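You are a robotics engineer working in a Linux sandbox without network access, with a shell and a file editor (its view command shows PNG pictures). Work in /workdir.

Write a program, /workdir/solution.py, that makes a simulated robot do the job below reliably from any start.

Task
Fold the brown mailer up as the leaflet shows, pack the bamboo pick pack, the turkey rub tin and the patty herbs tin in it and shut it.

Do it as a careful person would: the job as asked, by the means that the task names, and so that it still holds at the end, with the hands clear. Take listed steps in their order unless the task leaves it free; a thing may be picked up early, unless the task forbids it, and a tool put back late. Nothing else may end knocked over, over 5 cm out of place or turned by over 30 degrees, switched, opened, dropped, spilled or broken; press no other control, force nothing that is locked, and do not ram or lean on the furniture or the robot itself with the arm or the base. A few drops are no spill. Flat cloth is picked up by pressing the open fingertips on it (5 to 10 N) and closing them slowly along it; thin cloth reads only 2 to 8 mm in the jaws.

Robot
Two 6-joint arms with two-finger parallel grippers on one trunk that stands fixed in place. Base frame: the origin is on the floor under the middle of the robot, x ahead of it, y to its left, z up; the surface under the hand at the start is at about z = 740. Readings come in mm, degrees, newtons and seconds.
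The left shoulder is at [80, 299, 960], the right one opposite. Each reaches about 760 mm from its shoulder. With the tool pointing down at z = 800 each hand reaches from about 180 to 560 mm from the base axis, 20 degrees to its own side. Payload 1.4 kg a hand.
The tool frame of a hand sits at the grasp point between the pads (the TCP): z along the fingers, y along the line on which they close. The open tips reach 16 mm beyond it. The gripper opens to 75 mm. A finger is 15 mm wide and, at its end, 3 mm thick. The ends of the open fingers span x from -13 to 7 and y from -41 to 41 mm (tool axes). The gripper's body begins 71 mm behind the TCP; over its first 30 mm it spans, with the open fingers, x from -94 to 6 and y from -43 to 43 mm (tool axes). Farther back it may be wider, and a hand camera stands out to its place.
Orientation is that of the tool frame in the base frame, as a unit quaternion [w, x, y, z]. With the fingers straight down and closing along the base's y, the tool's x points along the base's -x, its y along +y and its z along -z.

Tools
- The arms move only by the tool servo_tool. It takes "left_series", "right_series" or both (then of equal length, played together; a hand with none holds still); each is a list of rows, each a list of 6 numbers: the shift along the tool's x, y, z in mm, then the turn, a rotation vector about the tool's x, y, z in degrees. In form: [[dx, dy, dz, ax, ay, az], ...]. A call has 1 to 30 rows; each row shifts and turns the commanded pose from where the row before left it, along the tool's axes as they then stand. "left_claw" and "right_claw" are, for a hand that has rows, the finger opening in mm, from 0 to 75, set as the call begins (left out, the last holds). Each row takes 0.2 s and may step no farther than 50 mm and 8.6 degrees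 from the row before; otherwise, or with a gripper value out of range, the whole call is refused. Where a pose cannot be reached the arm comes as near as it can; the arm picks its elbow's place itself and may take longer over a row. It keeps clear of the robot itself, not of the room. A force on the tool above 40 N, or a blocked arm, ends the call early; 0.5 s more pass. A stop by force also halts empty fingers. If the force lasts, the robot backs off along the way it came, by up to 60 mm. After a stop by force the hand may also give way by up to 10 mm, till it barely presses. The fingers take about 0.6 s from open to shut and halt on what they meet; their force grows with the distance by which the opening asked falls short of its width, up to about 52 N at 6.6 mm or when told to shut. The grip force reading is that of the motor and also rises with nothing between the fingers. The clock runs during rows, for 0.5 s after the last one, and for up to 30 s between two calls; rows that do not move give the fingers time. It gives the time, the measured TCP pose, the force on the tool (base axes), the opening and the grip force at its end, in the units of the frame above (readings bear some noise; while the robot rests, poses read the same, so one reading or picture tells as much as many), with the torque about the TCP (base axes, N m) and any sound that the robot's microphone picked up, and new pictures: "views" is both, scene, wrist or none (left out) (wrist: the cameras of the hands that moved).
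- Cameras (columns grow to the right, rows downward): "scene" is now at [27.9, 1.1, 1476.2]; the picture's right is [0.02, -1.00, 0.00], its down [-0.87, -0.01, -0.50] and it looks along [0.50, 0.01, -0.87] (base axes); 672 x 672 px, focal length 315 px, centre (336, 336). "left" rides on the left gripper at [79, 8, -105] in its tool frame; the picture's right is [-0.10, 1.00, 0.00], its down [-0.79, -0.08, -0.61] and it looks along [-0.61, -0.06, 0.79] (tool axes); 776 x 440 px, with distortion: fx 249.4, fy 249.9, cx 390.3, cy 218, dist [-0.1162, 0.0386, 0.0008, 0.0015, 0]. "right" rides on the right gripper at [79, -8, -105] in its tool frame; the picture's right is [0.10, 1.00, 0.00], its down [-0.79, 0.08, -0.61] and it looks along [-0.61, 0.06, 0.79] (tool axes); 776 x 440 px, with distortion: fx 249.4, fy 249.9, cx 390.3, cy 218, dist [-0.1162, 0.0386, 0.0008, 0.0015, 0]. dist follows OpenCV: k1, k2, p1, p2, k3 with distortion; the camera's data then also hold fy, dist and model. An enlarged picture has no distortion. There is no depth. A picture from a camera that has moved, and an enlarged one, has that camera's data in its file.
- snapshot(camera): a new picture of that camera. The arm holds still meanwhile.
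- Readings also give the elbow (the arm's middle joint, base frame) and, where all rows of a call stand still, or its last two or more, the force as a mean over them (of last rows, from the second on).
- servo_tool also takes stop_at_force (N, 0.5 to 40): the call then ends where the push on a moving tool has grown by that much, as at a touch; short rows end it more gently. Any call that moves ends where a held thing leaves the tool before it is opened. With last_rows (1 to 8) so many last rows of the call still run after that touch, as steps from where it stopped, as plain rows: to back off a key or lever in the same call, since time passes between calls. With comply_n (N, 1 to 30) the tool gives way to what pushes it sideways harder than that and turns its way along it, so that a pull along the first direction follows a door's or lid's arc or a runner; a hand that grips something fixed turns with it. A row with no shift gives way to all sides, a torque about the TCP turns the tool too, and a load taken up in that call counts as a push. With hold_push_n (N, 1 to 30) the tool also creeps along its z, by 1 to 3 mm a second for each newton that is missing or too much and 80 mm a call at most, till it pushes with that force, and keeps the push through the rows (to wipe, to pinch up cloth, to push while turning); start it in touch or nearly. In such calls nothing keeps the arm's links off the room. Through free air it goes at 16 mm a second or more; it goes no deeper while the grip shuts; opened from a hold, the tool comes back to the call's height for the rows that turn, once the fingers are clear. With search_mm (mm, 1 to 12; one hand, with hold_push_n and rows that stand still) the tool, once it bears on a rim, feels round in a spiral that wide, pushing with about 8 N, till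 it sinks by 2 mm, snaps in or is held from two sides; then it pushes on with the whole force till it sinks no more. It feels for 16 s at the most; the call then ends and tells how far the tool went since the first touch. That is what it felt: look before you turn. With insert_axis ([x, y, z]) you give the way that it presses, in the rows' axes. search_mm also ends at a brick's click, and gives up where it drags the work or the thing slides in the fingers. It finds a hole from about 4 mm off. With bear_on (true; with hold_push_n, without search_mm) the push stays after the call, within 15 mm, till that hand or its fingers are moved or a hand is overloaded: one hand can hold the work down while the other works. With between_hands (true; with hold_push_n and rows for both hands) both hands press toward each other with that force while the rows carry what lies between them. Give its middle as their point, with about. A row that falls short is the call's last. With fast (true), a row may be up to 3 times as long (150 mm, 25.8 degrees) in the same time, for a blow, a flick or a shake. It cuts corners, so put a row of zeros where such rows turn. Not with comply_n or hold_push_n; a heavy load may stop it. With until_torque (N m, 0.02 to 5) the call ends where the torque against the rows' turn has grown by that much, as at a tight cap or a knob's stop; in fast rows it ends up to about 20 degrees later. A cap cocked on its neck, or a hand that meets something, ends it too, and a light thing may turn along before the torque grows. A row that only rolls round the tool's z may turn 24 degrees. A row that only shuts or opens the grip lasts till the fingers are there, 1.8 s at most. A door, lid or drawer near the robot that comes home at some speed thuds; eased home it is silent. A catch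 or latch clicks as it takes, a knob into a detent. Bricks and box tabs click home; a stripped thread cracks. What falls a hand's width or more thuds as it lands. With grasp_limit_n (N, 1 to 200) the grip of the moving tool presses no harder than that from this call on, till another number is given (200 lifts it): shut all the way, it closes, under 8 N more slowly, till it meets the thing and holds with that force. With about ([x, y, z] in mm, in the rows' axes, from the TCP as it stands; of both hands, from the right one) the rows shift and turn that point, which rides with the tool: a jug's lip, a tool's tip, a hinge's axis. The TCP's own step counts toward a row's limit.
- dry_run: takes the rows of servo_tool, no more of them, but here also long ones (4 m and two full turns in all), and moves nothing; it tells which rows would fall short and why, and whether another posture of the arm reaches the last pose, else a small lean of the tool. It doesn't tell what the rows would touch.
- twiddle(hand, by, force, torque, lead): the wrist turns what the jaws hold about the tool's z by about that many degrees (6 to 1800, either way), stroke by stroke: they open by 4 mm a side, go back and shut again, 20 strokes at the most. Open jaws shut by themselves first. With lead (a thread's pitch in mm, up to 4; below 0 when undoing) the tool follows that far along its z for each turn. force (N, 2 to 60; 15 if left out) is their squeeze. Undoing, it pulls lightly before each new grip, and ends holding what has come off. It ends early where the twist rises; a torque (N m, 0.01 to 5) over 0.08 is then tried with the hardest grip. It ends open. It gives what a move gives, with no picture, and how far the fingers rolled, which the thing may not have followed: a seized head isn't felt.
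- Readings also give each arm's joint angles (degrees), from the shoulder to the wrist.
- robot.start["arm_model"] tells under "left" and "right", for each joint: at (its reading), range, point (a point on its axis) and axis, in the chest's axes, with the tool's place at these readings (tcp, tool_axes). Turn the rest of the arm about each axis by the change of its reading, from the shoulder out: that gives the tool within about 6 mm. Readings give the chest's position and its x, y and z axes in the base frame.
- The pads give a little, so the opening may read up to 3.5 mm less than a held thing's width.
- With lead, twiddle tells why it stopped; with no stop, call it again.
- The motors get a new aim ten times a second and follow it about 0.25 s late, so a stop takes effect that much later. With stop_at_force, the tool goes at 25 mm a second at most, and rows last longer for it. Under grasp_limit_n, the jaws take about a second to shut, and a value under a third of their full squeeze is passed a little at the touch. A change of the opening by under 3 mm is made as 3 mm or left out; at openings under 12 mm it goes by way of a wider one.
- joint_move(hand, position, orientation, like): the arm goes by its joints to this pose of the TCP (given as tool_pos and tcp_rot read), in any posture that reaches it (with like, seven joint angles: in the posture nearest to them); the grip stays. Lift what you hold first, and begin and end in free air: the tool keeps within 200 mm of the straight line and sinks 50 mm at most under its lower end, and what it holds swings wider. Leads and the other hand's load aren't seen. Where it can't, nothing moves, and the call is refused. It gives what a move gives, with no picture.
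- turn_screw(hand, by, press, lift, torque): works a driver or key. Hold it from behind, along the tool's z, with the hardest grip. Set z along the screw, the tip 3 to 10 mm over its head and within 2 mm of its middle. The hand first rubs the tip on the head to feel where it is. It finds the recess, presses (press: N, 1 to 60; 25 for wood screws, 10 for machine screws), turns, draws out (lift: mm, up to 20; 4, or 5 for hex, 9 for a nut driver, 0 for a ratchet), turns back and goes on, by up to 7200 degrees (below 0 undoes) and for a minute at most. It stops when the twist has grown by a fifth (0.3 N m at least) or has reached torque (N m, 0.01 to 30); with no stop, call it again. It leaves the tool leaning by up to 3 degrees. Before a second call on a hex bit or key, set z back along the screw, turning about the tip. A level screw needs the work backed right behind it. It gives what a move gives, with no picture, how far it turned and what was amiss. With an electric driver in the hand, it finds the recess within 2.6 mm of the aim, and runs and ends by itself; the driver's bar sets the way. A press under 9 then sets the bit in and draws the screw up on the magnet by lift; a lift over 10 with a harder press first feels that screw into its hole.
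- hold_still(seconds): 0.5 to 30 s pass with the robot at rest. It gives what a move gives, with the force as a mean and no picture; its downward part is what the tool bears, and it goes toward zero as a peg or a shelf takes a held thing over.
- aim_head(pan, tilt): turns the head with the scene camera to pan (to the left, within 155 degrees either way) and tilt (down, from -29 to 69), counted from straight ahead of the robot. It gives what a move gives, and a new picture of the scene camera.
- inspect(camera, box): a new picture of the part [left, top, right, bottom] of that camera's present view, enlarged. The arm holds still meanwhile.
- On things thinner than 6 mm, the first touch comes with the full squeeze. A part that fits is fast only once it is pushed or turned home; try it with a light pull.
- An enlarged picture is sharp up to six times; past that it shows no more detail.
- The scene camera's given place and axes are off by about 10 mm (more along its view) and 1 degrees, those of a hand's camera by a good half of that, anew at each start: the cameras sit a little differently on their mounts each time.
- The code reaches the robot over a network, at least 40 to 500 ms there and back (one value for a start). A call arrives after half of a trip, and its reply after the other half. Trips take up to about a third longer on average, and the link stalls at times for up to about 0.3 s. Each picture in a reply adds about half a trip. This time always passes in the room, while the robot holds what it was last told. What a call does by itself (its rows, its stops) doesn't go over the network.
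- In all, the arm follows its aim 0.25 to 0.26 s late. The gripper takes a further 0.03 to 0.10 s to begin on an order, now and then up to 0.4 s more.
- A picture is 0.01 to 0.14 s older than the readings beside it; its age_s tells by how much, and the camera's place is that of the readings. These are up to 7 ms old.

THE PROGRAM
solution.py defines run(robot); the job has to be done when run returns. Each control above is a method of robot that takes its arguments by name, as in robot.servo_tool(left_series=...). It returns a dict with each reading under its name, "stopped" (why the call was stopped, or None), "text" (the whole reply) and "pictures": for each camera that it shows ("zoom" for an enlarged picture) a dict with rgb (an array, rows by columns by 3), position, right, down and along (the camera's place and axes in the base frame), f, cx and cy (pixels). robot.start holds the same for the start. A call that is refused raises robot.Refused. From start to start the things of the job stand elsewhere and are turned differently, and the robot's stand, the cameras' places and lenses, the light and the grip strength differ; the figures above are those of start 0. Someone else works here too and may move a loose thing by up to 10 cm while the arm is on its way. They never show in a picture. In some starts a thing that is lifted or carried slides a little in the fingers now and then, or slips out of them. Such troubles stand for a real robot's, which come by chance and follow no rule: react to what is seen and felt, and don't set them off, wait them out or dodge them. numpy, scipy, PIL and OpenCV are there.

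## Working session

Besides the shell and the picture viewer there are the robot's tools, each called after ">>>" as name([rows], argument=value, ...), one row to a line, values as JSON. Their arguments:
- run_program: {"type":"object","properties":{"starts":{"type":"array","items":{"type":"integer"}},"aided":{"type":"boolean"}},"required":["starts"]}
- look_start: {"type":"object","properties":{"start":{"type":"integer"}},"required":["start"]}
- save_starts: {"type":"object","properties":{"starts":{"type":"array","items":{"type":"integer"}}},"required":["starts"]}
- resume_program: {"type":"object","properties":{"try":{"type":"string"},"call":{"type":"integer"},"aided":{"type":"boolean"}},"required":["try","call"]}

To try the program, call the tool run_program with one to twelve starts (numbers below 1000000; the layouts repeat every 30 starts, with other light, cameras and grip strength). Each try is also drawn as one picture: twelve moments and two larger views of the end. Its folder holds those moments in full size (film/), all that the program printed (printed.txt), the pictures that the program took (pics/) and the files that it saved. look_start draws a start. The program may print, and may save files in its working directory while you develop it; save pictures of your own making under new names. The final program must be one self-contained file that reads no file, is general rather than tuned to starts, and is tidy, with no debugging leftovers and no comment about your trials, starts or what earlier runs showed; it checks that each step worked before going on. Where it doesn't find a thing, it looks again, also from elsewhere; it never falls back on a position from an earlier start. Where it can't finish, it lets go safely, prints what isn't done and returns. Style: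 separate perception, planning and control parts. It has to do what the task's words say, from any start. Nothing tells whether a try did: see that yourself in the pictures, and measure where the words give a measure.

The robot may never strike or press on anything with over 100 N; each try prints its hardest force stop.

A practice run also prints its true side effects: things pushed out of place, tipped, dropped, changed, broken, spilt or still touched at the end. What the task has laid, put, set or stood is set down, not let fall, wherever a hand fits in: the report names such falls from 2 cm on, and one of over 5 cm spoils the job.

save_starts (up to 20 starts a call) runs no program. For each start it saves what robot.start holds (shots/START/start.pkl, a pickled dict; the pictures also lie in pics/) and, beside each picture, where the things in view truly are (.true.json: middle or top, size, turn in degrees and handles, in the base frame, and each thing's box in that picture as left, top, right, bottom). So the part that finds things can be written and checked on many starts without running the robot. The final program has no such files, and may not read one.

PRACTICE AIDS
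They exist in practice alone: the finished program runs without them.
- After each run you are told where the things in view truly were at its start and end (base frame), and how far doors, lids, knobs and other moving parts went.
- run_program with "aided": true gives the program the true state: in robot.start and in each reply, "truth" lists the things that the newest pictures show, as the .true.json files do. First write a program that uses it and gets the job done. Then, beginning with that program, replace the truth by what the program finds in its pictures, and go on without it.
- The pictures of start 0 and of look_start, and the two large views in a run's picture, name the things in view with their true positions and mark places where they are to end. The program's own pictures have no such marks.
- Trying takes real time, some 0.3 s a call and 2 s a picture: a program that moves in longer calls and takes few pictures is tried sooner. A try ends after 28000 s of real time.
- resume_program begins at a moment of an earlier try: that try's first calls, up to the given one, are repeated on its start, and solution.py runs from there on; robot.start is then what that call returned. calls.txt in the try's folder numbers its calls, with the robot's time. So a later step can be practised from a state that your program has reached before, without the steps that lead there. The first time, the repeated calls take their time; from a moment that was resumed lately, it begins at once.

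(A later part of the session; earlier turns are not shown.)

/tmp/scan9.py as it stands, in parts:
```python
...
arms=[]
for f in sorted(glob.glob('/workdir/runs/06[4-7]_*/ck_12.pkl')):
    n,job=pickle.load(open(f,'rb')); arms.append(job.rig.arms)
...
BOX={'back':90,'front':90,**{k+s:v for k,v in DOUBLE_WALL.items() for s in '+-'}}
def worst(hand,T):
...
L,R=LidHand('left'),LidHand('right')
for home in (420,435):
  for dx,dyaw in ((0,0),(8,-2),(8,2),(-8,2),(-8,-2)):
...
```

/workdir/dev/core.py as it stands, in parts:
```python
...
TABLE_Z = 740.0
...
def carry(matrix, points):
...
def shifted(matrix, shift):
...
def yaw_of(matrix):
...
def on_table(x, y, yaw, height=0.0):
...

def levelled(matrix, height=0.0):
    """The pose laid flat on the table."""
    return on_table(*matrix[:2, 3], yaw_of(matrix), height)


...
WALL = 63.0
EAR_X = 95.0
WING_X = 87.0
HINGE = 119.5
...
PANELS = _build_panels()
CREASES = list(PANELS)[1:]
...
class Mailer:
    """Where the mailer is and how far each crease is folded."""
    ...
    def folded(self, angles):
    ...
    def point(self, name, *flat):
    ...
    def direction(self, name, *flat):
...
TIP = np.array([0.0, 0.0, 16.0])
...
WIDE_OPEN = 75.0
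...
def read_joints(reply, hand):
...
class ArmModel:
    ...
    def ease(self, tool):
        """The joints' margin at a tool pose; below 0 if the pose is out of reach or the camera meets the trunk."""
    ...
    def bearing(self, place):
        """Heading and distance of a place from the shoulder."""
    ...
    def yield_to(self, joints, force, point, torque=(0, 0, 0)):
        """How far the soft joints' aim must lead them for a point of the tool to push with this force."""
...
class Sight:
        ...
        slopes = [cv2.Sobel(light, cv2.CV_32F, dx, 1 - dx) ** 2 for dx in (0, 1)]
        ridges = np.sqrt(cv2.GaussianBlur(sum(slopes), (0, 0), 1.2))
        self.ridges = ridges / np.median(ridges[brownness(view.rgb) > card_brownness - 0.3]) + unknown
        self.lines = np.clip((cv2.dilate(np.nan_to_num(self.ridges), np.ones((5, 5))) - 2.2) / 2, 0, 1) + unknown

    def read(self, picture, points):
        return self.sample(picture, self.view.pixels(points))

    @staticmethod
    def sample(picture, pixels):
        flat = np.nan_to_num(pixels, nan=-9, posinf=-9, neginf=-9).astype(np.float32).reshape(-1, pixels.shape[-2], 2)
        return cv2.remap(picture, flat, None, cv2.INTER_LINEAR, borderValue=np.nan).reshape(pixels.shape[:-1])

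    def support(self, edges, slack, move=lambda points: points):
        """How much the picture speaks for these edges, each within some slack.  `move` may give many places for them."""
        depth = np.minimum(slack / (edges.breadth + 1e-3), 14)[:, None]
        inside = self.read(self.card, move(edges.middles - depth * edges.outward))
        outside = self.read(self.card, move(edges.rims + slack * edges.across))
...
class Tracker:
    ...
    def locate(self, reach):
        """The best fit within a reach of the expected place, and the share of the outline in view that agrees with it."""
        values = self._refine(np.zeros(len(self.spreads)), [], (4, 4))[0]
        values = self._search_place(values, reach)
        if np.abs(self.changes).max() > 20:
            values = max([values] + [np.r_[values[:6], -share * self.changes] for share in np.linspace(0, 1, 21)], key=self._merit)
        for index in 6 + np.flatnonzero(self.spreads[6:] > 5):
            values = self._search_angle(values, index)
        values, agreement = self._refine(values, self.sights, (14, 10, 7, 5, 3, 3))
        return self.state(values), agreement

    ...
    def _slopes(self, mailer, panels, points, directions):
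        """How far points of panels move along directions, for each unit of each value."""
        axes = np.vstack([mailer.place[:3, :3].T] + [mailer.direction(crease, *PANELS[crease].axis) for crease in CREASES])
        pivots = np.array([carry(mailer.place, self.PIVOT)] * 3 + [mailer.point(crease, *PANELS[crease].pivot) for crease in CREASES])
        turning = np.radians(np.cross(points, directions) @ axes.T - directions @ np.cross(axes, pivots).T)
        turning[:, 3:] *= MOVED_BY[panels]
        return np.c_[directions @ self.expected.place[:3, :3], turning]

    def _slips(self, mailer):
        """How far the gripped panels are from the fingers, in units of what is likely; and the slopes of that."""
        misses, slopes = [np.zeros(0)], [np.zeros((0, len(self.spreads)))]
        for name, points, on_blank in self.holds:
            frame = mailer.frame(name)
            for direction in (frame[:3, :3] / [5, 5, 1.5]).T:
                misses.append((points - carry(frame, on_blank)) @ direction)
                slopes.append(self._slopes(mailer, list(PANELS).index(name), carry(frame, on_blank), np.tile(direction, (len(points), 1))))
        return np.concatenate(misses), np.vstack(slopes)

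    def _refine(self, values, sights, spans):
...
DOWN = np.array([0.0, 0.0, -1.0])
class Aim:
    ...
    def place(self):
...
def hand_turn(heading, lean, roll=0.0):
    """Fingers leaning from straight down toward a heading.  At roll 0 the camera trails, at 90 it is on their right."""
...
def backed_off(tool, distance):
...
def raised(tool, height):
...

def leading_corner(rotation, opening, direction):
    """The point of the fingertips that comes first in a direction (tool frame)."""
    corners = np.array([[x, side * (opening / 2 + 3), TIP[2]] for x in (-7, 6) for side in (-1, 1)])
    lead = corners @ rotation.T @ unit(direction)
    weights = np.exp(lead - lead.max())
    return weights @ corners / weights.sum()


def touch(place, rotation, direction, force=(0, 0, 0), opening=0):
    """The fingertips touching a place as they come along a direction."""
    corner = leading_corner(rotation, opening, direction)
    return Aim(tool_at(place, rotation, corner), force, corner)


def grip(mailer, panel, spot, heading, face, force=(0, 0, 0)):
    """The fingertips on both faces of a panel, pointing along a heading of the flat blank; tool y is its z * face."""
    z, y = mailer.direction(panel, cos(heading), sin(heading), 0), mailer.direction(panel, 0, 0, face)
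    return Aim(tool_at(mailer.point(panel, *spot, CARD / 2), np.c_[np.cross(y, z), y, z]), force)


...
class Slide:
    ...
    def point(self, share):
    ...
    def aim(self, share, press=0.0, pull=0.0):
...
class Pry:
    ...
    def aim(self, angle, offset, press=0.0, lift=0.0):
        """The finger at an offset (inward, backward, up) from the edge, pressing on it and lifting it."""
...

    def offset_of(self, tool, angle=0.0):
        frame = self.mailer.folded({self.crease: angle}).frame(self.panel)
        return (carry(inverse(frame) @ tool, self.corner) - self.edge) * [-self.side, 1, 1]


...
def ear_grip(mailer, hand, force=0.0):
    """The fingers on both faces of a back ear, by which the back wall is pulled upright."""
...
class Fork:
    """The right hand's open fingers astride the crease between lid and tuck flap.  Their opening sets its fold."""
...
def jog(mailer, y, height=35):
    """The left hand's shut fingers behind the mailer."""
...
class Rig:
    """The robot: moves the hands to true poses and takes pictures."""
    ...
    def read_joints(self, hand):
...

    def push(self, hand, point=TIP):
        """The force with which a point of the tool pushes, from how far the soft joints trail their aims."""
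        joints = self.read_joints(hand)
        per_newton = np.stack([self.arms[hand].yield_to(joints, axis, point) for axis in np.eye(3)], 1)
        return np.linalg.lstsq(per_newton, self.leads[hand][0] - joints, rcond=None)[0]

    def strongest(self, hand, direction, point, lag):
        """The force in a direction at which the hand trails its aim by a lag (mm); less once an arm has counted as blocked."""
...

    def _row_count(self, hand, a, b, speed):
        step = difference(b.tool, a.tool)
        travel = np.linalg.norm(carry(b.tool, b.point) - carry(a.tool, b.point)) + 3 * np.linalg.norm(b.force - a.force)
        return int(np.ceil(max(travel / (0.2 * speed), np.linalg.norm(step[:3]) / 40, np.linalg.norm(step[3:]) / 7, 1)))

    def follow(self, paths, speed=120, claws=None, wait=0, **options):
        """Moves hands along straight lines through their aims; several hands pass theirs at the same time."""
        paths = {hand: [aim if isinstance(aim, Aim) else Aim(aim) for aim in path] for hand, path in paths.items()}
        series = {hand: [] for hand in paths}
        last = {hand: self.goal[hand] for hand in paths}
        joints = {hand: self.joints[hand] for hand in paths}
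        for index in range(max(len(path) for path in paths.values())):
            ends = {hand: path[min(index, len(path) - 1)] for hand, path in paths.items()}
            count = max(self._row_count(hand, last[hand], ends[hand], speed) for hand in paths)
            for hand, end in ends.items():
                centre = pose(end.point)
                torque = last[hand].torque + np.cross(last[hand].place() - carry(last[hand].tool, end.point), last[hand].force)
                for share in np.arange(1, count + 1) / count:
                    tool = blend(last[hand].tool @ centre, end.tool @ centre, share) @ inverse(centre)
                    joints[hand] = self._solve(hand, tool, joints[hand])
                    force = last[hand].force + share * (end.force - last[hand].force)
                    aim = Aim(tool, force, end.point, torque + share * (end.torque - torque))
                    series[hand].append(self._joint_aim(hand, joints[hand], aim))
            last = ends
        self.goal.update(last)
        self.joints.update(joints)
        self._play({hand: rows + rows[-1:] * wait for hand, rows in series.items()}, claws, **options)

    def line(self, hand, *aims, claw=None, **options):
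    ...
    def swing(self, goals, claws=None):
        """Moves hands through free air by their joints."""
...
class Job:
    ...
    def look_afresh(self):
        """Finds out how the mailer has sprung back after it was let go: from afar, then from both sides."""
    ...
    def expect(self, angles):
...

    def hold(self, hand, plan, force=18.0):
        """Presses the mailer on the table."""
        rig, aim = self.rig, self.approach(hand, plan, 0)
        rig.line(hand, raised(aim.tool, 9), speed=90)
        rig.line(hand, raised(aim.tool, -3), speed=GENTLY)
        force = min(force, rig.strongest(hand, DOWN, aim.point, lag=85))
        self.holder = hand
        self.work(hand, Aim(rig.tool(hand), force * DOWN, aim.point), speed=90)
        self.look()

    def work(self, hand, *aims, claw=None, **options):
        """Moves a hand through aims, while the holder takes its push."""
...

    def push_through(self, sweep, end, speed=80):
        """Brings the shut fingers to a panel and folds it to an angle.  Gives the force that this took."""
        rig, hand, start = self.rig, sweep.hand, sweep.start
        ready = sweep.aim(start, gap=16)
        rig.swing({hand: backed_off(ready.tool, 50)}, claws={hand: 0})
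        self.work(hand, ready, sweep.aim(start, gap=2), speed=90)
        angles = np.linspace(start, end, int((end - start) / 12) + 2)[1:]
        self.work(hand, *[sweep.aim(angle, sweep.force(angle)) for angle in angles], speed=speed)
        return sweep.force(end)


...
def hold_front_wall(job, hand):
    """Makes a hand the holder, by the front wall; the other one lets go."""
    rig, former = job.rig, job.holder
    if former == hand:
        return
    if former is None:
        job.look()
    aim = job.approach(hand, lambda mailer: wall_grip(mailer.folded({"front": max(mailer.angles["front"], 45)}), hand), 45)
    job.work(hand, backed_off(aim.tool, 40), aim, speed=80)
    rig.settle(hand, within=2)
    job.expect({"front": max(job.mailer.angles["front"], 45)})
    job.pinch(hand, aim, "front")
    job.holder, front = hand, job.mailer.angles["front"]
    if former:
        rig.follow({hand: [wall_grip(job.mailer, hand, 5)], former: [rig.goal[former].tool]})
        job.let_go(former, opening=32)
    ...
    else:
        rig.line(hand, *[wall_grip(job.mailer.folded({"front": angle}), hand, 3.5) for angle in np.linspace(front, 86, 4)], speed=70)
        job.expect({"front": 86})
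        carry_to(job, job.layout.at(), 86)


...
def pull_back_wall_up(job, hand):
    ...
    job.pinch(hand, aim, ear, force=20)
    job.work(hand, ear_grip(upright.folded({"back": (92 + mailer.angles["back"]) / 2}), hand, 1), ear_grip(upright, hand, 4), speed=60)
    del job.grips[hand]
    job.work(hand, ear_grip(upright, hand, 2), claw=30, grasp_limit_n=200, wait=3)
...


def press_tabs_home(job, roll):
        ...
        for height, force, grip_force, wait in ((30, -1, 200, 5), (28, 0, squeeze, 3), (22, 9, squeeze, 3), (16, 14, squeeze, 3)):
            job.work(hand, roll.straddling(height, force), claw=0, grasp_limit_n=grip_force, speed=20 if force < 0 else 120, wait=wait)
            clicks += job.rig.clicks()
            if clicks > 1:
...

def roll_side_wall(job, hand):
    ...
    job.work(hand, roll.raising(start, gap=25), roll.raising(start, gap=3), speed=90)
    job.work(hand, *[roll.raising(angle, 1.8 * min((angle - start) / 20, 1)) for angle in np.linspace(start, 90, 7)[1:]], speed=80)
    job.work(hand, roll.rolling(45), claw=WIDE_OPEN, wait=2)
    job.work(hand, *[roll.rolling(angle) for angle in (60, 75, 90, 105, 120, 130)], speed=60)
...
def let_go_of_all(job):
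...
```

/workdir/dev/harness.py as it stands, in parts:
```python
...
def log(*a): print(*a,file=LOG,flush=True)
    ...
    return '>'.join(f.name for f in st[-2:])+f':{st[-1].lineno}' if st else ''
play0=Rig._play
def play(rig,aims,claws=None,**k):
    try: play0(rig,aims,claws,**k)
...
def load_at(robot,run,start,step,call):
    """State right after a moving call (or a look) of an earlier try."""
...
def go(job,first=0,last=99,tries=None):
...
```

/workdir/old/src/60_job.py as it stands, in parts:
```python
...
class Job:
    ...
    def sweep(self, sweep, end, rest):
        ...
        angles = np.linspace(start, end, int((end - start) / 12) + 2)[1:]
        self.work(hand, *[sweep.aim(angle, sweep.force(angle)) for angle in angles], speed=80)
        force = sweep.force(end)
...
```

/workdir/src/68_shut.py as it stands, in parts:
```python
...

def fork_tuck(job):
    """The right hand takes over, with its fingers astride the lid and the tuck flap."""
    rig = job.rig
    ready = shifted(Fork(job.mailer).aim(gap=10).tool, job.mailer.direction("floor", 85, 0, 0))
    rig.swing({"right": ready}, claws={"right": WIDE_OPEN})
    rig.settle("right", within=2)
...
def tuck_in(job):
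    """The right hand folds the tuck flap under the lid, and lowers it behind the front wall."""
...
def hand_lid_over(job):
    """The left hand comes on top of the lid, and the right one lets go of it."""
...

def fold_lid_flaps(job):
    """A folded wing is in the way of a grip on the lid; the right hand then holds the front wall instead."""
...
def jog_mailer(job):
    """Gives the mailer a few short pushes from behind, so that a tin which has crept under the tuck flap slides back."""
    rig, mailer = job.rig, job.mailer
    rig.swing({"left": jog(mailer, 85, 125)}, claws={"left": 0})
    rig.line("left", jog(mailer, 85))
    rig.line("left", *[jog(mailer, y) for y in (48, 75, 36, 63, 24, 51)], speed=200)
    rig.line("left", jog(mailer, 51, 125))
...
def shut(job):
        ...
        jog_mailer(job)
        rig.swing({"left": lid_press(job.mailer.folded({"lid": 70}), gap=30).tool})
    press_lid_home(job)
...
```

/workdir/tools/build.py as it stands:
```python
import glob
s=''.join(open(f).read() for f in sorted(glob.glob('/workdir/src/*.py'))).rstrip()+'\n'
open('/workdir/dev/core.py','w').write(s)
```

```bash
cd /workdir && python3 - <<'E'
def sub(f,a,b):
    s=open(f).read(); assert s.count(a)==1,(f,a,s.count(a)); open(f,'w').write(s.replace(a,b))
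sub('src/20_mailer.py','EAR_X = 95.0\n','')
sub('src/10_geometry.py','def levelled(matrix, height=0.0):','def levelled(matrix):')
sub('src/10_geometry.py','yaw_of(matrix), height)','yaw_of(matrix))')
sub('src/40_plan.py','def leading_corner(rotation, opening, direction):\n    """The point of the fingertips that','def leading_corner(rotation, direction):\n    """The point of the shut fingertips that')
sub('src/40_plan.py','[[x, side * (opening / 2 + 3), TIP[2]] for x in (-7, 6) for side in (-1, 1)]','[[x, y, TIP[2]] for x in (-7, 6) for y in (-3, 3)]')
sub('src/40_plan.py','force=(0, 0, 0), opening=0):\n    """The fingertips touching','force=(0, 0, 0)):\n    """The shut fingertips touching')
sub('src/40_plan.py','leading_corner(rotation, opening, direction)','leading_corner(rotation, direction)')
sub('src/44_folds.py','def offset_of(self, tool, angle=0.0):\n        frame = self.mailer.folded({self.crease: angle})','def offset_of(self, tool):\n        frame = self.mailer.folded({self.crease: 0})')
sub('src/50_control.py','''    def push(self, hand, point=TIP):
        """The force with which a point of the tool pushes, from how far the soft joints trail their aims."""
        joints = self.read_joints(hand)
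        per_newton = np.stack([self.arms[hand].yield_to(joints, axis, point) for axis in np.eye(3)], 1)
        return np.linalg.lstsq(per_newton, self.leads[hand][0] - joints, rcond=None)[0]

''','')
sub('src/50_control.py','    def _row_count(self, hand, a, b, speed):','    @staticmethod\n    def _row_count(a, b, speed):')
sub('src/50_control.py','self._row_count(hand, last[hand]','self._row_count(last[hand]')
sub('src/60_job.py','def hold(self, hand, plan, force=18.0):','def hold(self, hand, plan):')
sub('src/60_job.py','force = min(force, rig.strongest(hand, DOWN, aim.point, lag=85))','force = min(18, rig.strongest(hand, DOWN, aim.point, lag=85))')
sub('src/60_job.py','def push_through(self, sweep, end, speed=80):','def push_through(self, sweep, end):')
sub('src/60_job.py','for angle in angles], speed=speed)','for angle in angles], speed=80)')
sub('src/36_track.py','''            values = max([values] + [np.r_[values[:6], -share * self.changes] for share in np.linspace(0, 1, 21)], key=self._merit)
''','''            unfinished = [np.r_[values[:6], -share * self.changes] for share in np.linspace(0, 1, 21)]
            values = max([values] + unfinished, key=self._merit)
''')
sub('src/36_track.py','''        pivots = np.array([carry(mailer.place, self.PIVOT)] * 3 + [mailer.point(crease, *PANELS[crease].pivot) for crease in CREASES])
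''','''        pivots = np.array([carry(mailer.place, self.PIVOT)] * 3
                          + [mailer.point(crease, *PANELS[crease].pivot) for crease in CREASES])
''')
sub('src/36_track.py','''carry(frame, on_blank), np.tile(direction, (len(points), 1))))
''','''carry(frame, on_blank),
                                           np.tile(direction, (len(points), 1))))
''')
sub('src/64_fold.py','''hand, 3.5) for angle in np.linspace(front, 86, 4)], speed=70)''','''hand, 3.5)
                         for angle in np.linspace(front, 86, 4)], speed=70)''')
sub('src/64_fold.py','''    job.work(hand, ear_grip(upright.folded({"back": (92 + mailer.angles["back"]) / 2}), hand, 1), ear_grip(upright, hand, 4), speed=60)
''','''    halfway = upright.folded({"back": (92 + mailer.angles["back"]) / 2})
    job.work(hand, ear_grip(halfway, hand, 1), ear_grip(upright, hand, 4), speed=60)
''')
sub('src/64_fold.py','''grasp_limit_n=grip_force, speed=20 if force < 0 else 120, wait=wait)''','''grasp_limit_n=grip_force,
                     speed=20 if force < 0 else 120, wait=wait)''')
sub('src/64_fold.py','''/ 20, 1)) for angle in np.linspace(start, 90, 7)[1:]], speed=80)''','''/ 20, 1))
                     for angle in np.linspace(start, 90, 7)[1:]], speed=80)''')
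s=open('dev/harness.py').read()
s=s.replace("play0=Rig._play\n","""def push(self,hand,point=TIP):
    joints=self.read_joints(hand); per=np.stack([self.arms[hand].yield_to(joints,a,point) for a in np.eye(3)],1)
    return np.linalg.lstsq(per,self.leads[hand][0]-joints,rcond=None)[0]
Rig.push=push
play0=Rig._play
""")
open('dev/harness.py','w').write(s)
E
python3 tools/build.py; python3 tools/unused.py; python3 - <<'E'
import ast,collections
t=ast.parse(open('/workdir/dev/core.py').read())
at=collections.Counter(n.attr for n in ast.walk(t) if isinstance(n,ast.Attribute) and isinstance(n.ctx,ast.Load))
nm=collections.Counter(n.id for n in ast.walk(t) if isinstance(n,ast.Name) and isinstance(n.ctx,ast.Load))
for c in t.body:
    if isinstance(c,ast.ClassDef):
        for f in c.body:
            if isinstance(f,ast.FunctionDef) and not at[f.name] and f.name[:2]!='__': print('method',c.name,f.name)
        for n in ast.walk(c):
            if isinstance(n,ast.Attribute) and isinstance(n.ctx,ast.Store) and not at[n.attr]: print('attr',c.name,n.attr)
    if isinstance(c,ast.FunctionDef) and not nm[c.name]: print('fn',c.name)
E
python3 tools/mock.py 13,4,22 1 12 2>/dev/null; cat src/42_table_plan.py src/34_table.py
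```

```text
never given apart lever 119
never given outline_samples spacing 542
unused local __init__ name
longest line 130 lines 2684
[]
fn run
13 564 s 288 calls i[ 455. -416.] i[510. 432.] B[380.   0.]-90 cal14
4 581 s 294 calls i[418. 388.] i[325. 388.] B[402.  39.]-150 B[395.   0.]-90 cal14
22 579 s 294 calls i[ 325. -416.] i[510. 388.] B[356.  30.]-132 B[345.  -0.]-90 cal14
# ======================================================================================
# Planning: making room on the table, and packing
# ======================================================================================

BLANK_PIVOT = np.array([0.0, 45.0, CARD])
PRESS_SPOTS = np.array([(side * x, y, CARD) for side in SIDES for x, y in (
    (20, -95), (70, -95), (115, -78), (146, -20), (146, 35), (128, 88), (108, 165), (68, 190), (20, 200))])


def hand_for(place):
    return "left" if place[1, 3] > 0 else "right"


class Slide:
    """The way of the shut fingers that press on a point of a thing while it moves about a middle."""

    def __init__(self, arm, start, move, middle):
        self.arm, self.start, self.middle = arm, start, middle
        self.step = difference(move @ pose(middle), pose(middle))
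        for self.roll in (0, 40, -40, 80, -80, 0):
            if min(arm.ease(raised(self.aim(share).tool, height)) for share in (0, 1) for height in (0, 50)) > 5:
                break

    def point(self, share):
        return carry(pose(share * self.step[:3]) @ about(self.middle, turn(share * self.step[3:])), self.start)

    def aim(self, share, press=0.0, pull=0.0):
        point = self.point(share)
        heading, distance = self.arm.bearing(point)
        onward = self.point(share + 0.01) - point
        return touch(point, hand_turn(heading, np.interp(distance, [380, 640], [14, 47]), self.roll), DOWN,
                     press * DOWN + pull * onward / (np.linalg.norm(onward) + 0.03))


def distance_to_way(points, start, end):
    way = (end - start)[:2]
    offsets = np.atleast_2d(points)[:, :2] - start[:2]
    shares = np.clip(offsets @ way / (way @ way + 1e-9), 0, 1)
    return np.linalg.norm(offsets - shares[:, None] * way, axis=1).min()


def gap_to_others(item, spot, places):
    return min((np.linalg.norm(place[:3, 3] - spot) - thing.radius - item.radius
                for thing, place in places.items() if thing is not item), default=np.inf)


class Layout:
    """Where on the table the work is done, and where the things wait for it."""

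    def __init__(self, table, arms):
        self.table, self.arms = table, arms
        self.home = np.clip(table.front + 70, 420, 435)
        flat_places = [on_table(x, 0, -90) for x in np.arange(self.home, 325, -5)]
        self.flat = next((place for place in flat_places if table.room(carry(place, BORDER)).min() > 22), flat_places[-1])
        self.packing, self.tucking = self.at(y=5, yaw=-2), self.at(ahead=12, y=-5, yaw=-7)

    def at(self, ahead=0.0, y=0.0, yaw=0.0):
        """A place of the mailer near its home, with its front to the robot."""
        return on_table(self.home + ahead, y, yaw - 90)

    def is_handy(self, item, places):
        """Whether an item lies where a hand can take it from above."""
        spot = places[item][:3, 3]
        distance = self.arms[hand_for(places[item])].bearing(spot)[1]
        return distance < (490 if item.round else 430) and spot[0] > 290 and gap_to_others(item, spot, places) > 15

    def is_stowed(self, item, places):
        return self.is_handy(item, places) and abs(places[item][1, 3]) > 335 + item.radius

    def stowage(self, item, places, obstacles):
        """The best spot beside the work to which an item can be slid in a straight line."""
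        start = places[item][:3, 3]
        obstacles = np.vstack([obstacles] + [carry(place, thing.corners) for thing, place in places.items() if thing is not item])
        nearest, farthest = max(self.table.front + 45 + item.radius, 325), 510 if item.round else 455
        spots = [np.array([x, np.sign(start[1]) * (y + item.radius), TABLE_Z])
                 for x in np.linspace(nearest, farthest, 2 + (nearest < 335)) for y in (362, 405)]
        return min(spots, key=lambda spot: np.linalg.norm(spot - start)
                   + 20 * max(35 - gap_to_others(item, spot, places), 0)
                   + 20 * max(item.radius + 12 - distance_to_way(obstacles, start, spot), 0)
                   + 20 * max(item.radius + 35 - self.table.room(spot)[0], 0))

    def is_laid_ready(self, place, leniency=1):
        return np.all(np.abs(difference(place, self.flat)[[0, 1, 5]]) < leniency * np.array([14, 25, 5]))

    def next_blank_place(self, place, places):
        """Where to slide the blank next, on its way to its place for folding."""
        goal, yaw = carry(self.flat, BLANK_PIVOT), yaw_of(place)
        to_turn = wrap(yaw_of(self.flat) - yaw)
        turned = to_turn / np.ceil(abs(to_turn) / 62 + 1e-6)
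        start, border = carry(place, BLANK_PIVOT), BORDER[::4] - BLANK_PIVOT
        enough = min(20, self.table.room(carry(self.flat, BORDER)).min() - 1)

        def cost(option):
            pivot, step = option
            lack = 0.0
            for share in (0.2, 0.4, 0.6, 0.8, 1.0):
                points = start + share * (pivot - start) + border @ rot_z(yaw + share * step).T
                rooms = [self.table.room(points).min(), points[:, 0].min() - 125]
                rooms += [np.linalg.norm(points - spot[:3, 3], axis=1).min() - thing.radius for thing, spot in places.items()]
                lack += max((0.4 + 0.6 * share) * enough - min(rooms), 0)
            return np.linalg.norm(pivot - goal) + 4 * abs(turned - step) + 4 * lack

        pivot, step = min(((goal + [dx, dy, 0], step) for dx in range(-30, 61, 15) for dy in range(-100, 101, 25)
                           for step in (turned, turned / 2)), key=cost)
        return pose(pivot - rot_z(yaw + step) @ BLANK_PIVOT, rot_z(yaw + step))

    def blank_slides(self, start, end):
        """Both hands slide the blank.  They press far apart, so that their friction can turn it."""
        pivot, slides = carry(start, BLANK_PIVOT), {}
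        for hand in HANDS:
            ways = np.array([carry(place, PRESS_SPOTS) for place in (start, blend(start, end, 0.5), end)])
            aside = outward(hand) * (ways[1] - carry(blend(start, end, 0.5), BLANK_PIVOT))[:, 1]
            overhang = np.maximum(max(self.table.front + 25, 270) - ways[..., 0].min(0), 0)
            too_far = np.maximum(np.linalg.norm((ways - self.arms[hand].points[0])[..., :2], axis=2).max(0) - 560, 0)
            slides[hand] = Slide(self.arms[hand], ways[0, np.argmax(aside - 2 * overhang - too_far)], end @ inverse(start), pivot)
        return slides


def item_slide(arm, item, place, spot):
    top = carry(place, [0, 0, item.height])
    return Slide(arm, top, pose(spot - place[:3, 3]), top)


def item_seat(item):
    """The tool's pose in the frame of an item that it holds."""
    return tool_at([0, 0, 5], hand_turn(0, 20 if item.round else 10))


def item_pick(arm, item, places):
    """The item's frame, turned so that the hand can take it and the open fingers keep off the other items."""
    place = places[item]
    heading = arm.bearing(place[:3, 3])[0]
    yaws = [heading + by for by in (0, 25, -25, 50, -50, 75, -75)] if item.round else [yaw_of(place), yaw_of(place) + 180]
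    others = [spot[:3, 3] for thing, spot in places.items() if thing is not item]

    def merit(frame):
        ease = min(arm.ease(raised(frame @ item_seat(item), height)) for height in (0, 60))
        fingers = carry(frame, [[0, -45, 0], [0, 45, 0]])
        room = min((np.linalg.norm(fingers - spot, axis=1).min() for spot in others), default=99)
        return 1000 * (ease > 3) + 10 * min(room, 65) + min(ease, 20) - 0.1 * abs(wrap(yaw_of(frame) - heading))

    return max((pose(place[:3, 3], rot_z(yaw)) for yaw in yaws), key=merit)


def item_way_in(mailer, item, hand):
    """An item's frames on its way into the mailer: beside it, over its wall, over its berth, low, and set down."""
    side, (x, y) = side_of(hand), item.berth
    rotation = rot_z(90 if item.round else 90 + 90 * side)
    entry, rest = (y - 8, y + 3) if item.round else (0, 0)
    outside = side * (HALF_LENGTH + item.radius + 55)
    spots = [(outside, -20, 26), (outside, -20, 80), (x, entry, 80), (x, entry, 30), (x, entry, 8), (x, rest, 7), (x, rest, 1)]
    return [mailer.place @ pose(spot, rotation) for spot in spots]


def reach_in(mailer, hand, x, y, height, force=(0, 0, 0)):
    """The shut fingers inside the mailer."""
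    rotation = attitude(mailer, hand, 10, np.interp(y, [-25, 16], [0, 18]), 0)
    return Aim(tool_at(mailer.point("floor", x, y, height), rotation), mailer.direction("floor", *force))


def nudge(mailer, hand, item, place):
    """The way of the shut fingers that bring an item to its berth: a tin by its top, the pack from the front."""
    start, end = place[:2, 3], np.array(item.berth, float)
    if item.round:
        top, drag = CARD + item.height, 1.5 * unit([*(end - start), 0]) + 3 * DOWN
        spots = [(*start, top + 8), (*start, top - 2, 3 * DOWN), (*end, top - 2, drag), (*end, top + 5)]
    else:
        before, front = max(start[1] - item.width / 2 - 13, -36), end[1] - item.width / 2 + 2
        spots = [(start[0], before, 35), (start[0], before, 11), (start[0], front, 11), (start[0], front - 20, 14)]
    return [reach_in(mailer, hand, *spot) for spot in [(*spots[0][:2], 100), *spots, (spots[-1][0], -15, 100)]]


# ======================================================================================
# Perception: the things to pack, and the table
# ======================================================================================

COMPASS = np.array([(cos(angle), sin(angle)) for angle in range(0, 360, 15)])


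def find_item(view, item, height=0.0):
    """Where an item lies (at a height over the table), and the share of its outline that agrees.  None if unseen."""
    mask = ((view.hue_gap(view.rgb, item.colour) < 0.4) & (view.rgb.max(-1) > 22)).astype(np.uint8)
    mask = cv2.morphologyEx(cv2.morphologyEx(mask, cv2.MORPH_CLOSE, np.ones((5, 5))), cv2.MORPH_OPEN, np.ones((3, 3)))
    blobs = sorted(cv2.findContours(mask, cv2.RETR_EXTERNAL, cv2.CHAIN_APPROX_NONE)[0], key=cv2.contourArea)
    fits = [_fit_item(view, item, cv2.convexHull(blob)[:, 0].astype(float), height) for blob in blobs[-4:]]
    return max((fit for fit in fits if fit), key=lambda fit: fit[1], default=None)


def _fit_item(view, item, hull, height):
    flat = view.on_level(hull, TABLE_Z + height + 0.7 * item.height)[:, :2]
    middle, size, yaw = cv2.minAreaRect(flat.astype(np.float32))
    if not (100 < middle[0] < 900 and abs(middle[1]) < 620 and 20 < min(size) and 35 < max(size) < 150):
        return None
    scale = np.linalg.norm(np.ptp(hull, axis=0)) / np.linalg.norm(np.ptp(flat, axis=0))
    extent = (hull @ COMPASS.T).max(0) + 0.5

    def misses(values):
        corners = view.pixels(carry(on_table(*values, height), item.corners))
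        return np.r_[np.nan_to_num((corners @ COMPASS.T).max(0) - extent, nan=99) / (1.5 * scale + 0.5), 0.01 * values[2]]

    values = minimise(misses, [*middle, wrap(2 * yaw + 180 * (size[0] < size[1])) / 2], 8, outliers=len(COMPASS), nudge=0.2)
    agreement = np.mean(np.abs(misses(values)[:-1]) < 1.6)
    return (on_table(*values, height), agreement) if agreement > 0.25 else None


class Table:
    """A map of the table: its front edge, and the room up to its other edges and to what stands on it."""

    CELL = 5.0
    XS, YS = np.arange(100, 950, CELL), np.arange(-650, 650, CELL)

    def __init__(self, view, blank, items):
        rgb = np.nan_to_num(view.from_above(self.XS, self.YS, TABLE_Z))
        blue, light = view.hue_gap(rgb, TABLE_HUE) < 0.15, rgb.mean(-1)
        bare = (blue & (light > 0.45 * np.median(light[blue]))).astype(np.uint8)
        bare = cv2.morphologyEx(bare, cv2.MORPH_OPEN, np.ones((5, 5)))
        loose = np.zeros_like(bare)
        for corners in [carry(blank, BORDER)] + [carry(place, item.corners) for item, place in items.items()]:
            seen = view.on_level(view.pixels(corners), TABLE_Z)
            cv2.fillConvexPoly(loose, cv2.convexHull(np.round(self._cells(seen).T[:, ::-1]).astype(np.int32)), 1)
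        parts = cv2.connectedComponents(bare)[1]
        columns = (bare & np.isin(parts, parts[self.XS > 420]))[:, np.abs(self.YS) < 400]
        self.front = self.XS[int(np.percentile(columns.argmax(0)[columns.any(0)], 25))]
        free = cv2.morphologyEx(bare | cv2.dilate(loose, np.ones((5, 5))), cv2.MORPH_CLOSE, np.ones((7, 7)))
        free[self.XS < self.front + 30] = 1
        self._room = cv2.distanceTransform(free, cv2.DIST_L2, 5) * self.CELL

    def _cells(self, points):
        return np.array([points[..., 0] - self.XS[0], points[..., 1] - self.YS[0]]) / self.CELL

    def room(self, points):
        """Distance from the nearest thing or edge, the front edge apart."""
        return map_coordinates(self._room, self._cells(np.atleast_2d(points)), order=1, mode="nearest")
```

```bash
cd /workdir && python3 - <<'E'
def sub(f,a,b):
    s=open(f).read(); assert s.count(a)==1,(f,a,s.count(a)); open(f,'w').write(s.replace(a,b))
sub('src/42_table_plan.py','''        for self.roll in (0, 40, -40, 80, -80, 0):
            if min(arm.ease(raised(self.aim(share).tool, height)) for share in (0, 1) for height in (0, 50)) > 5:
                break

''','''        self.roll = next((roll for roll in (0, 40, -40, 80, -80) if self._ease(roll) > 5), 0)

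    def _rotation(self, point, roll):
        heading, distance = self.arm.bearing(point)
        return hand_turn(heading, np.interp(distance, [380, 640], [14, 47]), roll)

    def _ease(self, roll):
        ends = [touch(point, self._rotation(point, roll), DOWN).tool for point in (self.point(0), self.point(1))]
        return min(self.arm.ease(raised(tool, height)) for tool in ends for height in (0, 50))

''')
sub('src/42_table_plan.py','''        heading, distance = self.arm.bearing(point)
        onward = self.point(share + 0.01) - point
        return touch(point, hand_turn(heading, np.interp(distance, [380, 640], [14, 47]), self.roll), DOWN,
                     press * DOWN + pull * onward / (np.linalg.norm(onward) + 0.03))
''','''        onward = self.point(share + 0.01) - point
        return touch(point, self._rotation(point, self.roll), DOWN,
                     press * DOWN + pull * onward / (np.linalg.norm(onward) + 0.03))
''')
sub('src/68_shut.py','''    rig, mailer = job.rig, job.mailer
    rig.swing({"left": jog(mailer, 85, 125)}''','''    rig, mailer = job.rig, job.mailer
    if mailer.place[0, 3] < job.layout.table.front + 75:
        return
    rig.swing({"left": jog(mailer, 85, 125)}''')
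sub('src/68_shut.py','''    """Gives the mailer a few short pushes from behind, so that a tin which has crept under the tuck flap slides back."""
''','''    """Gives the mailer a few short pushes from behind, so that a tin which has crept under the tuck flap slides back.

    A mailer that stands near the table's edge is left alone.
    """
''')
sub('src/68_shut.py','''gap=30).tool})''','''gap=30).tool}, claws={"left": 0})''')
E
python3 tools/build.py;  python3 tools/mock.py 13,4,22 1 12 2>/dev/null; cat > solution.py <<'E'
import sys; sys.path.insert(0,'/workdir/dev')
from harness import *
@quiet
def run(robot):
    job=load_at(robot,78,43,12,522); job.step_name='shut'; log('=== 12')
    job.expect({'lid':67,'tuck':132})
    let_go_of_all(job); job.look_afresh()
    go(job,12,tries=3)
E
```

```text
13 564 s 288 calls i[ 455. -416.] i[510. 432.] B[380.   0.]-90 cal14
4 581 s 294 calls i[418. 388.] i[325. 388.] B[402.  39.]-150 B[395.   0.]-90 cal14
22 579 s 294 calls i[ 325. -416.] i[510. 388.] B[356.  30.]-132 B[345.  -0.]-90 cal14
```

>>> resume_program(try="078_start43", call=522, aided=true)

```text
start 43: the program ran to its end; ended at 792 s after 11 calls; force stops 0; side effects: none; picture: runs/080_start43/film.png
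truly, at the start (base frame, mm): brown mailer middle [385.0, 28.0, 741.0], turned -110.0 degrees; bamboo pick pack middle [477.0, -376.0, 749.0], turned -66.0 degrees; brown mailer inside top [389.0, 27.0, 743.0], turned -110.0 degrees; turkey rub tin middle [453.0, 363.0, 750.0], turned 59.0 degrees; patty herbs tin middle [554.0, 234.0, 750.0], turned 90.0 degrees; brown mailer left front ear middle [344.0, 170.0, 741.0], turned to -0.0 degrees (shut 90.0, open 0.0); brown mailer left wall top middle [440.0, 183.0, 741.0], turned to 0.0 degrees (shut 90.0, open 0.0); brown mailer left outer wall middle [429.0, 151.0, 741.0], turned to -0.0 degrees (shut 90.0, open 0.0); brown mailer left inner wall middle [452.0, 216.0, 741.0], turned to 0.0 degrees (shut 90.0, open 0.0); brown mailer right wall top middle [330.0, -127.0, 741.0], turned to 0.0 degrees (shut 90.0, open 0.0); brown mailer right inner wall middle [319.0, -160.0, 741.0], turned to 0.0 degrees (shut 90.0, open 0.0); brown mailer right outer wall middle [342.0, -94.0, 741.0], turned to -0.0 degrees (shut 90.0, open 0.0); brown mailer right front ear middle [263.0, -56.0, 741.0], turned to -0.0 degrees (shut 90.0, open 0.0); brown mailer front wall middle [302.0, 57.0, 741.0], turned to 0.0 degrees (shut 90.0, open 0.0); brown mailer right back ear middle [427.0, -114.0, 741.0], turned to 0.0 degrees (shut 90.0, open 0.0); brown mailer left back ear middle [507.0, 112.0, 741.0], turned to 0.0 degrees (shut 90.0, open 0.0)
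truly, at the end (base frame, mm): brown mailer middle [462.0, -309.0, 741.0], turned -152.0 degrees; bamboo pick pack middle [474.0, -332.0, 752.0], turned 31.0 degrees; brown mailer inside top [464.0, -313.0, 743.0], turned -152.0 degrees; turkey rub tin middle [409.0, -306.0, 753.0], turned -15.0 degrees; patty herbs tin middle [483.0, -267.0, 753.0], turned 37.0 degrees; brown mailer right lid wing middle [387.0, -356.0, 838.0], turned to 88.1 degrees (shut 90.0, open 0.0); brown mailer right wall top middle [378.0, -354.0, 805.0], turned to 80.9 degrees (shut 90.0, open 0.0); brown mailer tuck flap middle [448.0, -282.0, 886.0], turned to 76.0 degrees (shut 90.0, open 0.0); brown mailer right outer wall middle [375.0, -355.0, 773.0], turned to 89.6 degrees (shut 90.0, open 0.0); brown mailer lid middle [474.0, -333.0, 850.0], turned to 34.1 degrees (shut 90.0, open 0.0); brown mailer front wall middle [435.0, -259.0, 773.0], turned to 89.5 degrees (shut 90.0, open 0.0); brown mailer back wall middle [488.0, -359.0, 773.0], turned to 89.6 degrees (shut 90.0, open 0.0); brown mailer left lid wing middle [542.0, -274.0, 838.0], turned to 88.9 degrees (shut 90.0, open 0.0); brown mailer left wall top middle [546.0, -265.0, 805.0], turned to 80.5 degrees (shut 90.0, open 0.0); brown mailer left inner wall middle [542.0, -266.0, 775.0], turned to 98.8 degrees (shut 90.0, open 0.0); brown mailer left outer wall middle [549.0, -263.0, 773.0], turned to 89.6 degrees (shut 90.0, open 0.0)
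truly, parts that move: brown mailer left front ear turns from 90 (shut) to 0 (open) degrees: -0 at the start, -0 to -0 on the way, -0 at the end; brown mailer left wall top turns from 90 (shut) to 0 (open) degrees: 0 at the start, 0 to 80.5 on the way, 80.5 at the end; brown mailer left outer wall turns from 90 (shut) to 0 (open) degrees: -0 at the start, -0 to 89.6 on the way, 89.6 at the end; brown mailer left inner wall turns from 90 (shut) to 0 (open) degrees: 0 at the start, 0 to 99 on the way, 98.8 at the end; brown mailer right wall top turns from 90 (shut) to 0 (open) degrees: 0 at the start, 0 to 80.9 on the way, 80.9 at the end; brown mailer right inner wall turns from 90 (shut) to 0 (open) degrees: 0 at the start, 0 to 98.5 on the way, 98.4 at the end; brown mailer right outer wall turns from 90 (shut) to 0 (open) degrees: -0 at the start, -0 to 89.6 on the way, 89.6 at the end; brown mailer right front ear turns from 90 (shut) to 0 (open) degrees: -0 at the start, -0 to -0 on the way, -0 at the end
EXC Trouble('the mailer is not seen as it should be')
```

```bash
cd /workdir; cut -c1-200 runs/080_start43/log.txt; ls runs/080_start43/film
```

```text
=== 12
523 let_go_of_all>let_go:1897  l<-0,0,2|0,0,-1|10.0> r<2,-6,-7|-2,4,-5|37.9> [440,1,-98] BAM(-3,26,12) TUR(37,-28,13) PAT(-36,-29,13) T128 L73 F90 w+89 B91 w-89
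524 let_go_of_all>let_go:1902  l<2,0,1|0,0,-0|10.0> r<2,-6,-7|-2,4,-5|37.9> 
525 let_go_of_all>park:1887  l<0,-0,2|-0,-0,-1|10.0> 
526 let_go_of_all>let_go:1897  r<-3,0,5|-3,4,-3|37.9> [442,3,-98] BAM(-2,26,12) TUR(37,-28,13) PAT(-36,-28,13) T125 L70 F90 w+89 B91 w-89
527 let_go_of_all>let_go:1899  r<-5,3,13|-4,5,-5|66.1> [443,4,-99] BAM(-2,25,12) TUR(38,-28,13) PAT(-36,-29,13) T106 L54 w+88 F89 B91 w-89
528 let_go_of_all>let_go:1902  r<-3,0,2|-2,2,-2|66.1> [423,-20,-106] BAM(-2,26,12) TUR(39,-27,13) PAT(-36,-28,13) T76 w+88 L52 F89 B91 w-89
529 let_go_of_all>park:1887  r<2,-1,-1|-0,0,1|65.5> [462,-309,-152] BAM(0,26,12) TUR(45,-28,13) PAT(-38,-27,13) w+88 T76 L34 F90 B90 w-89
532 LOOK look_afresh:1833 [433.7  -4.7] -98.5  F91 B93 L67 T132 w+91 w-88 | off 1 a0.00 ERR T+56 L+33 [-16.3 310.3  -0.    0.   -0.   54.5] t=788 real=402
533 LOOK look_afresh:1833 [446.5 -72.2] -85.5  F76 B115 L17 T119 w+91 w-95 | off 91 a0.00 ERR T+43 L-17 F-14 B+25 w-+6 [ -3.4 242.7   0.    0.   -0.   67.5] t=788 real=407
EXC ['solution.py:7', 'core.py:1833', 'harness.py:101', 'core.py:1828'] Trouble('the mailer is not seen as it should be')
00_643s.png
01_643s.png
02_677s.png
03_677s.png
04_677s.png
05_715s.png
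06_715s.png
07_753s.png
08_753s.png
09_753s.png
10_792s.png
11_792s.png
```

View /workdir/runs/080_start43/film.png

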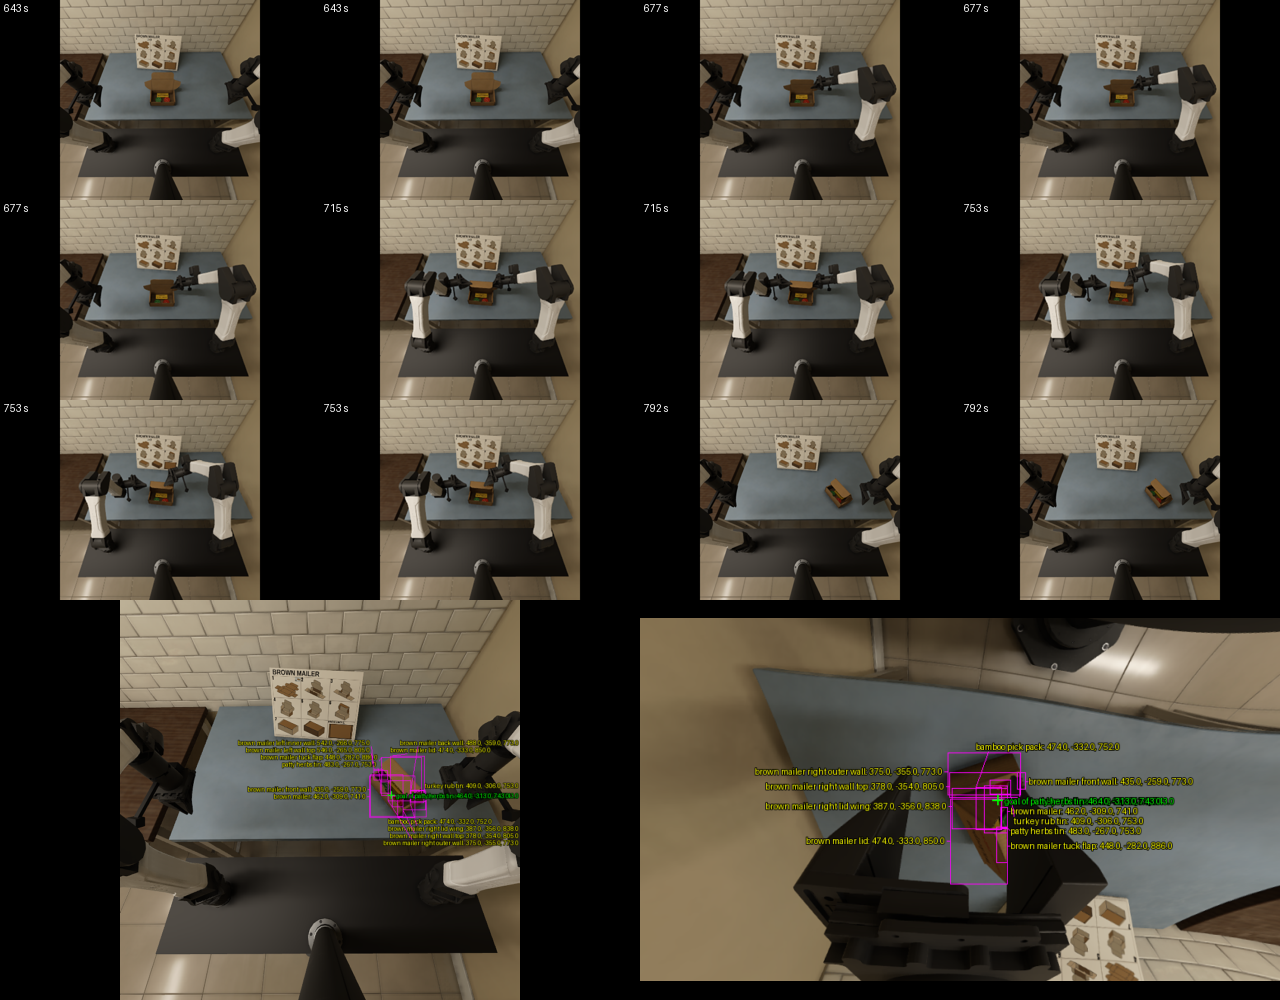

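```bash
cd /workdir && python3 - <<'E'
def sub(f,a,b):
    s=open(f).read(); assert s.count(a)==1,(f,a,s.count(a)); open(f,'w').write(s.replace(a,b))
sub('src/68_shut.py','''def fold_lid_flaps(job):''','''def lift_fork(job):
    """Takes the right hand off upward, since the lid and the tuck flap spring up after it."""
    tool = job.rig.tool("right")
    job.rig.line("right", raised(tool, max(TABLE_Z + 175 - carry(tool, TIP)[2], 0)), claw=WIDE_OPEN, speed=60)


def bring_lid_down(job):
    try:
        fork_tuck(job)
        tuck_in(job)
        hand_lid_over(job)
    finally:
        if "right" in job.grips:
            lift_fork(job)


def fold_lid_flaps(job):''')
sub('src/68_shut.py','''        fork_tuck(job)
        tuck_in(job)
        hand_lid_over(job)
    else:
''','''        bring_lid_down(job)
    else:
''')
E
python3 tools/build.py; cat > /tmp/scan13.py <<'E'
src=open('/tmp/scan9.py').read().split("for home in")[0].replace("06[4-7]_*","0[67][4-7]_*")
exec(src)
for x,yaw in ((432,-97),(447,-97),(440,-100),(428,-94)):
  o=[]
  for L,T in ((0,90),(35,132),(66,132)):
    m=Mailer(on_table(x,-5,yaw),{**BOX,'lid':L,'tuck':T,'wing+':89,'wing-':89}); t=Fork(m).aim().tool
    u=raised(t,max(TABLE_Z+175-carry(t,TIP)[2],0)); o.append('/'.join(worst('right',a) for a in (t,u,backed_off(u,75))))
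  m=Mailer(on_table(x,-5,yaw),{**BOX,'lid':40,'tuck':75,'wing+':89,'wing-':89})
  print(x,yaw,*o,worst('right',shifted(Fork(m).aim(gap=10).tool,m.direction('floor',85,0,0))),sep=' | ')
E
python3 /tmp/scan13.py; cat > solution.py <<'E'
import sys; sys.path.insert(0,'/workdir/dev')
from harness import *
@quiet
def run(robot):
    job=load_at(robot,78,43,12,522); job.step_name='shut'; log('=== 12')
    job.expect({'lid':67,'tuck':132})
    lift_fork(job); let_go_of_all(job); job.look_afresh()
    go(job,12,tries=3)
E
```

```text
432 | -97 |  21J5/ 21J5/ 19J5 |  44J3/ 49J3/ 44J3 |  27J4/ 33J3/ 23J3 |  38J5
447 | -97 |  21J5/ 21J5/ 17J4 |  47J3/ 52J3/ 47J3 |  28J4/ 35J3/ 25J3 |  38J5
440 | -100 |  22J5/ 22J5/ 19J5 |  44J3/ 50J3/ 44J3 |  28J4/ 35J3/ 25J3 |  39J5
428 | -94 |  20J5/ 20J5/ 11J4 |  44J3/ 50J3/ 45J3 |  26J4/ 32J3/ 22J3 |  37J5
```

>>> resume_program(try="078_start43", call=522, aided=true)

```text
start 43: the program ran to its end; ended at 925 s after 116 calls; force stops 0; side effects: none; picture: runs/081_start43/film.png
truly, at the start (base frame, mm): brown mailer middle [385.0, 28.0, 741.0], turned -110.0 degrees; bamboo pick pack middle [477.0, -376.0, 749.0], turned -66.0 degrees; brown mailer inside top [389.0, 27.0, 743.0], turned -110.0 degrees; turkey rub tin middle [453.0, 363.0, 750.0], turned 59.0 degrees; patty herbs tin middle [554.0, 234.0, 750.0], turned 90.0 degrees; brown mailer left front ear middle [344.0, 170.0, 741.0], turned to -0.0 degrees (shut 90.0, open 0.0); brown mailer left wall top middle [440.0, 183.0, 741.0], turned to 0.0 degrees (shut 90.0, open 0.0); brown mailer left outer wall middle [429.0, 151.0, 741.0], turned to -0.0 degrees (shut 90.0, open 0.0); brown mailer left inner wall middle [452.0, 216.0, 741.0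], turned to 0.0 degrees (shut 90.0, open 0.0); brown mailer right wall top middle [330.0, -127.0, 741.0], turned to 0.0 degrees (shut 90.0, open 0.0); brown mailer right inner wall middle [319.0, -160.0, 741.0], turned to 0.0 degrees (shut 90.0, open 0.0); brown mailer right outer wall middle [342.0, -94.0, 741.0], turned to -0.0 degrees (shut 90.0, open 0.0); brown mailer right front ear middle [263.0, -56.0, 741.0], turned to -0.0 degrees (shut 90.0, open 0.0); brown mailer front wall middle [302.0, 57.0, 741.0], turned to 0.0 degrees (shut 90.0, open 0.0); brown mailer right back ear middle [427.0, -114.0, 741.0], turned to 0.0 degrees (shut 90.0, open 0.0); brown mailer left back ear middle [507.0, 112.0, 741.0], turned to 0.0 degrees (shut 90.0, open 0.0)
truly, at the end (base frame, mm): brown mailer middle [479.0, -9.0, 741.0], turned -98.0 degrees; bamboo pick pack middle [500.0, -9.0, 752.0], turned 83.0 degrees; brown mailer inside top [482.0, -9.0, 743.0], turned -98.0 degrees; turkey rub tin middle [445.0, -42.0, 753.0], turned 38.0 degrees; patty herbs tin middle [455.0, 33.0, 753.0], turned 91.0 degrees; brown mailer right lid wing middle [469.0, -96.0, 832.0], turned to 88.3 degrees (shut 90.0, open 0.0); brown mailer right wall top middle [465.0, -103.0, 805.0], turned to 80.9 degrees (shut 90.0, open 0.0); brown mailer right outer wall middle [465.0, -106.0, 773.0], turned to 89.6 degrees (shut 90.0, open 0.0); brown mailer right inner wall middle [466.0, -99.0, 775.0], turned to 98.4 degrees (shut 90.0, open 0.0); brown mailer left lid wing middle [493.0, 78.0, 832.0], turned to 89.1 degrees (shut 90.0, open 0.0); brown mailer left wall top middle [492.0, 86.0, 805.0], turned to 80.4 degrees (shut 90.0, open 0.0); brown mailer left outer wall middle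 [492.0, 89.0, 773.0], turned to 89.6 degrees (shut 90.0, open 0.0); brown mailer left inner wall middle [491.0, 82.0, 775.0], turned to 98.8 degrees (shut 90.0, open 0.0); brown mailer tuck flap middle [439.0, -3.0, 877.0], turned to 76.0 degrees (shut 90.0, open 0.0)
truly, parts that move: brown mailer left front ear turns from 90 (shut) to 0 (open) degrees: -0 at the start, -0 to 89.5 on the way, 89.5 at the end; brown mailer left wall top turns from 90 (shut) to 0 (open) degrees: 0 at the start, 0 to 80.4 on the way, 80.4 at the end; brown mailer left outer wall turns from 90 (shut) to 0 (open) degrees: -0 at the start, -0 to 89.6 on the way, 89.6 at the end; brown mailer left inner wall turns from 90 (shut) to 0 (open) degrees: 0 at the start, 0 to 98.9 on the way, 98.8 at the end; brown mailer right wall top turns from 90 (shut) to 0 (open) degrees: 0 at the start, 0 to 80.9 on the way, 80.9 at the end; brown mailer right inner wall turns from 90 (shut) to 0 (open) degrees: 0 at the start, 0 to 98.4 on the way, 98.4 at the end; brown mailer right outer wall turns from 90 (shut) to 0 (open) degrees: -0 at the start, -0 to 89.6 on the way, 89.6 at the end; brown mailer right front ear turns from 90 (shut) to 0 (open) degrees: -0 at the start, -0 to -0 on the way, -0 at the end
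FAILED 12 shut the lid
```

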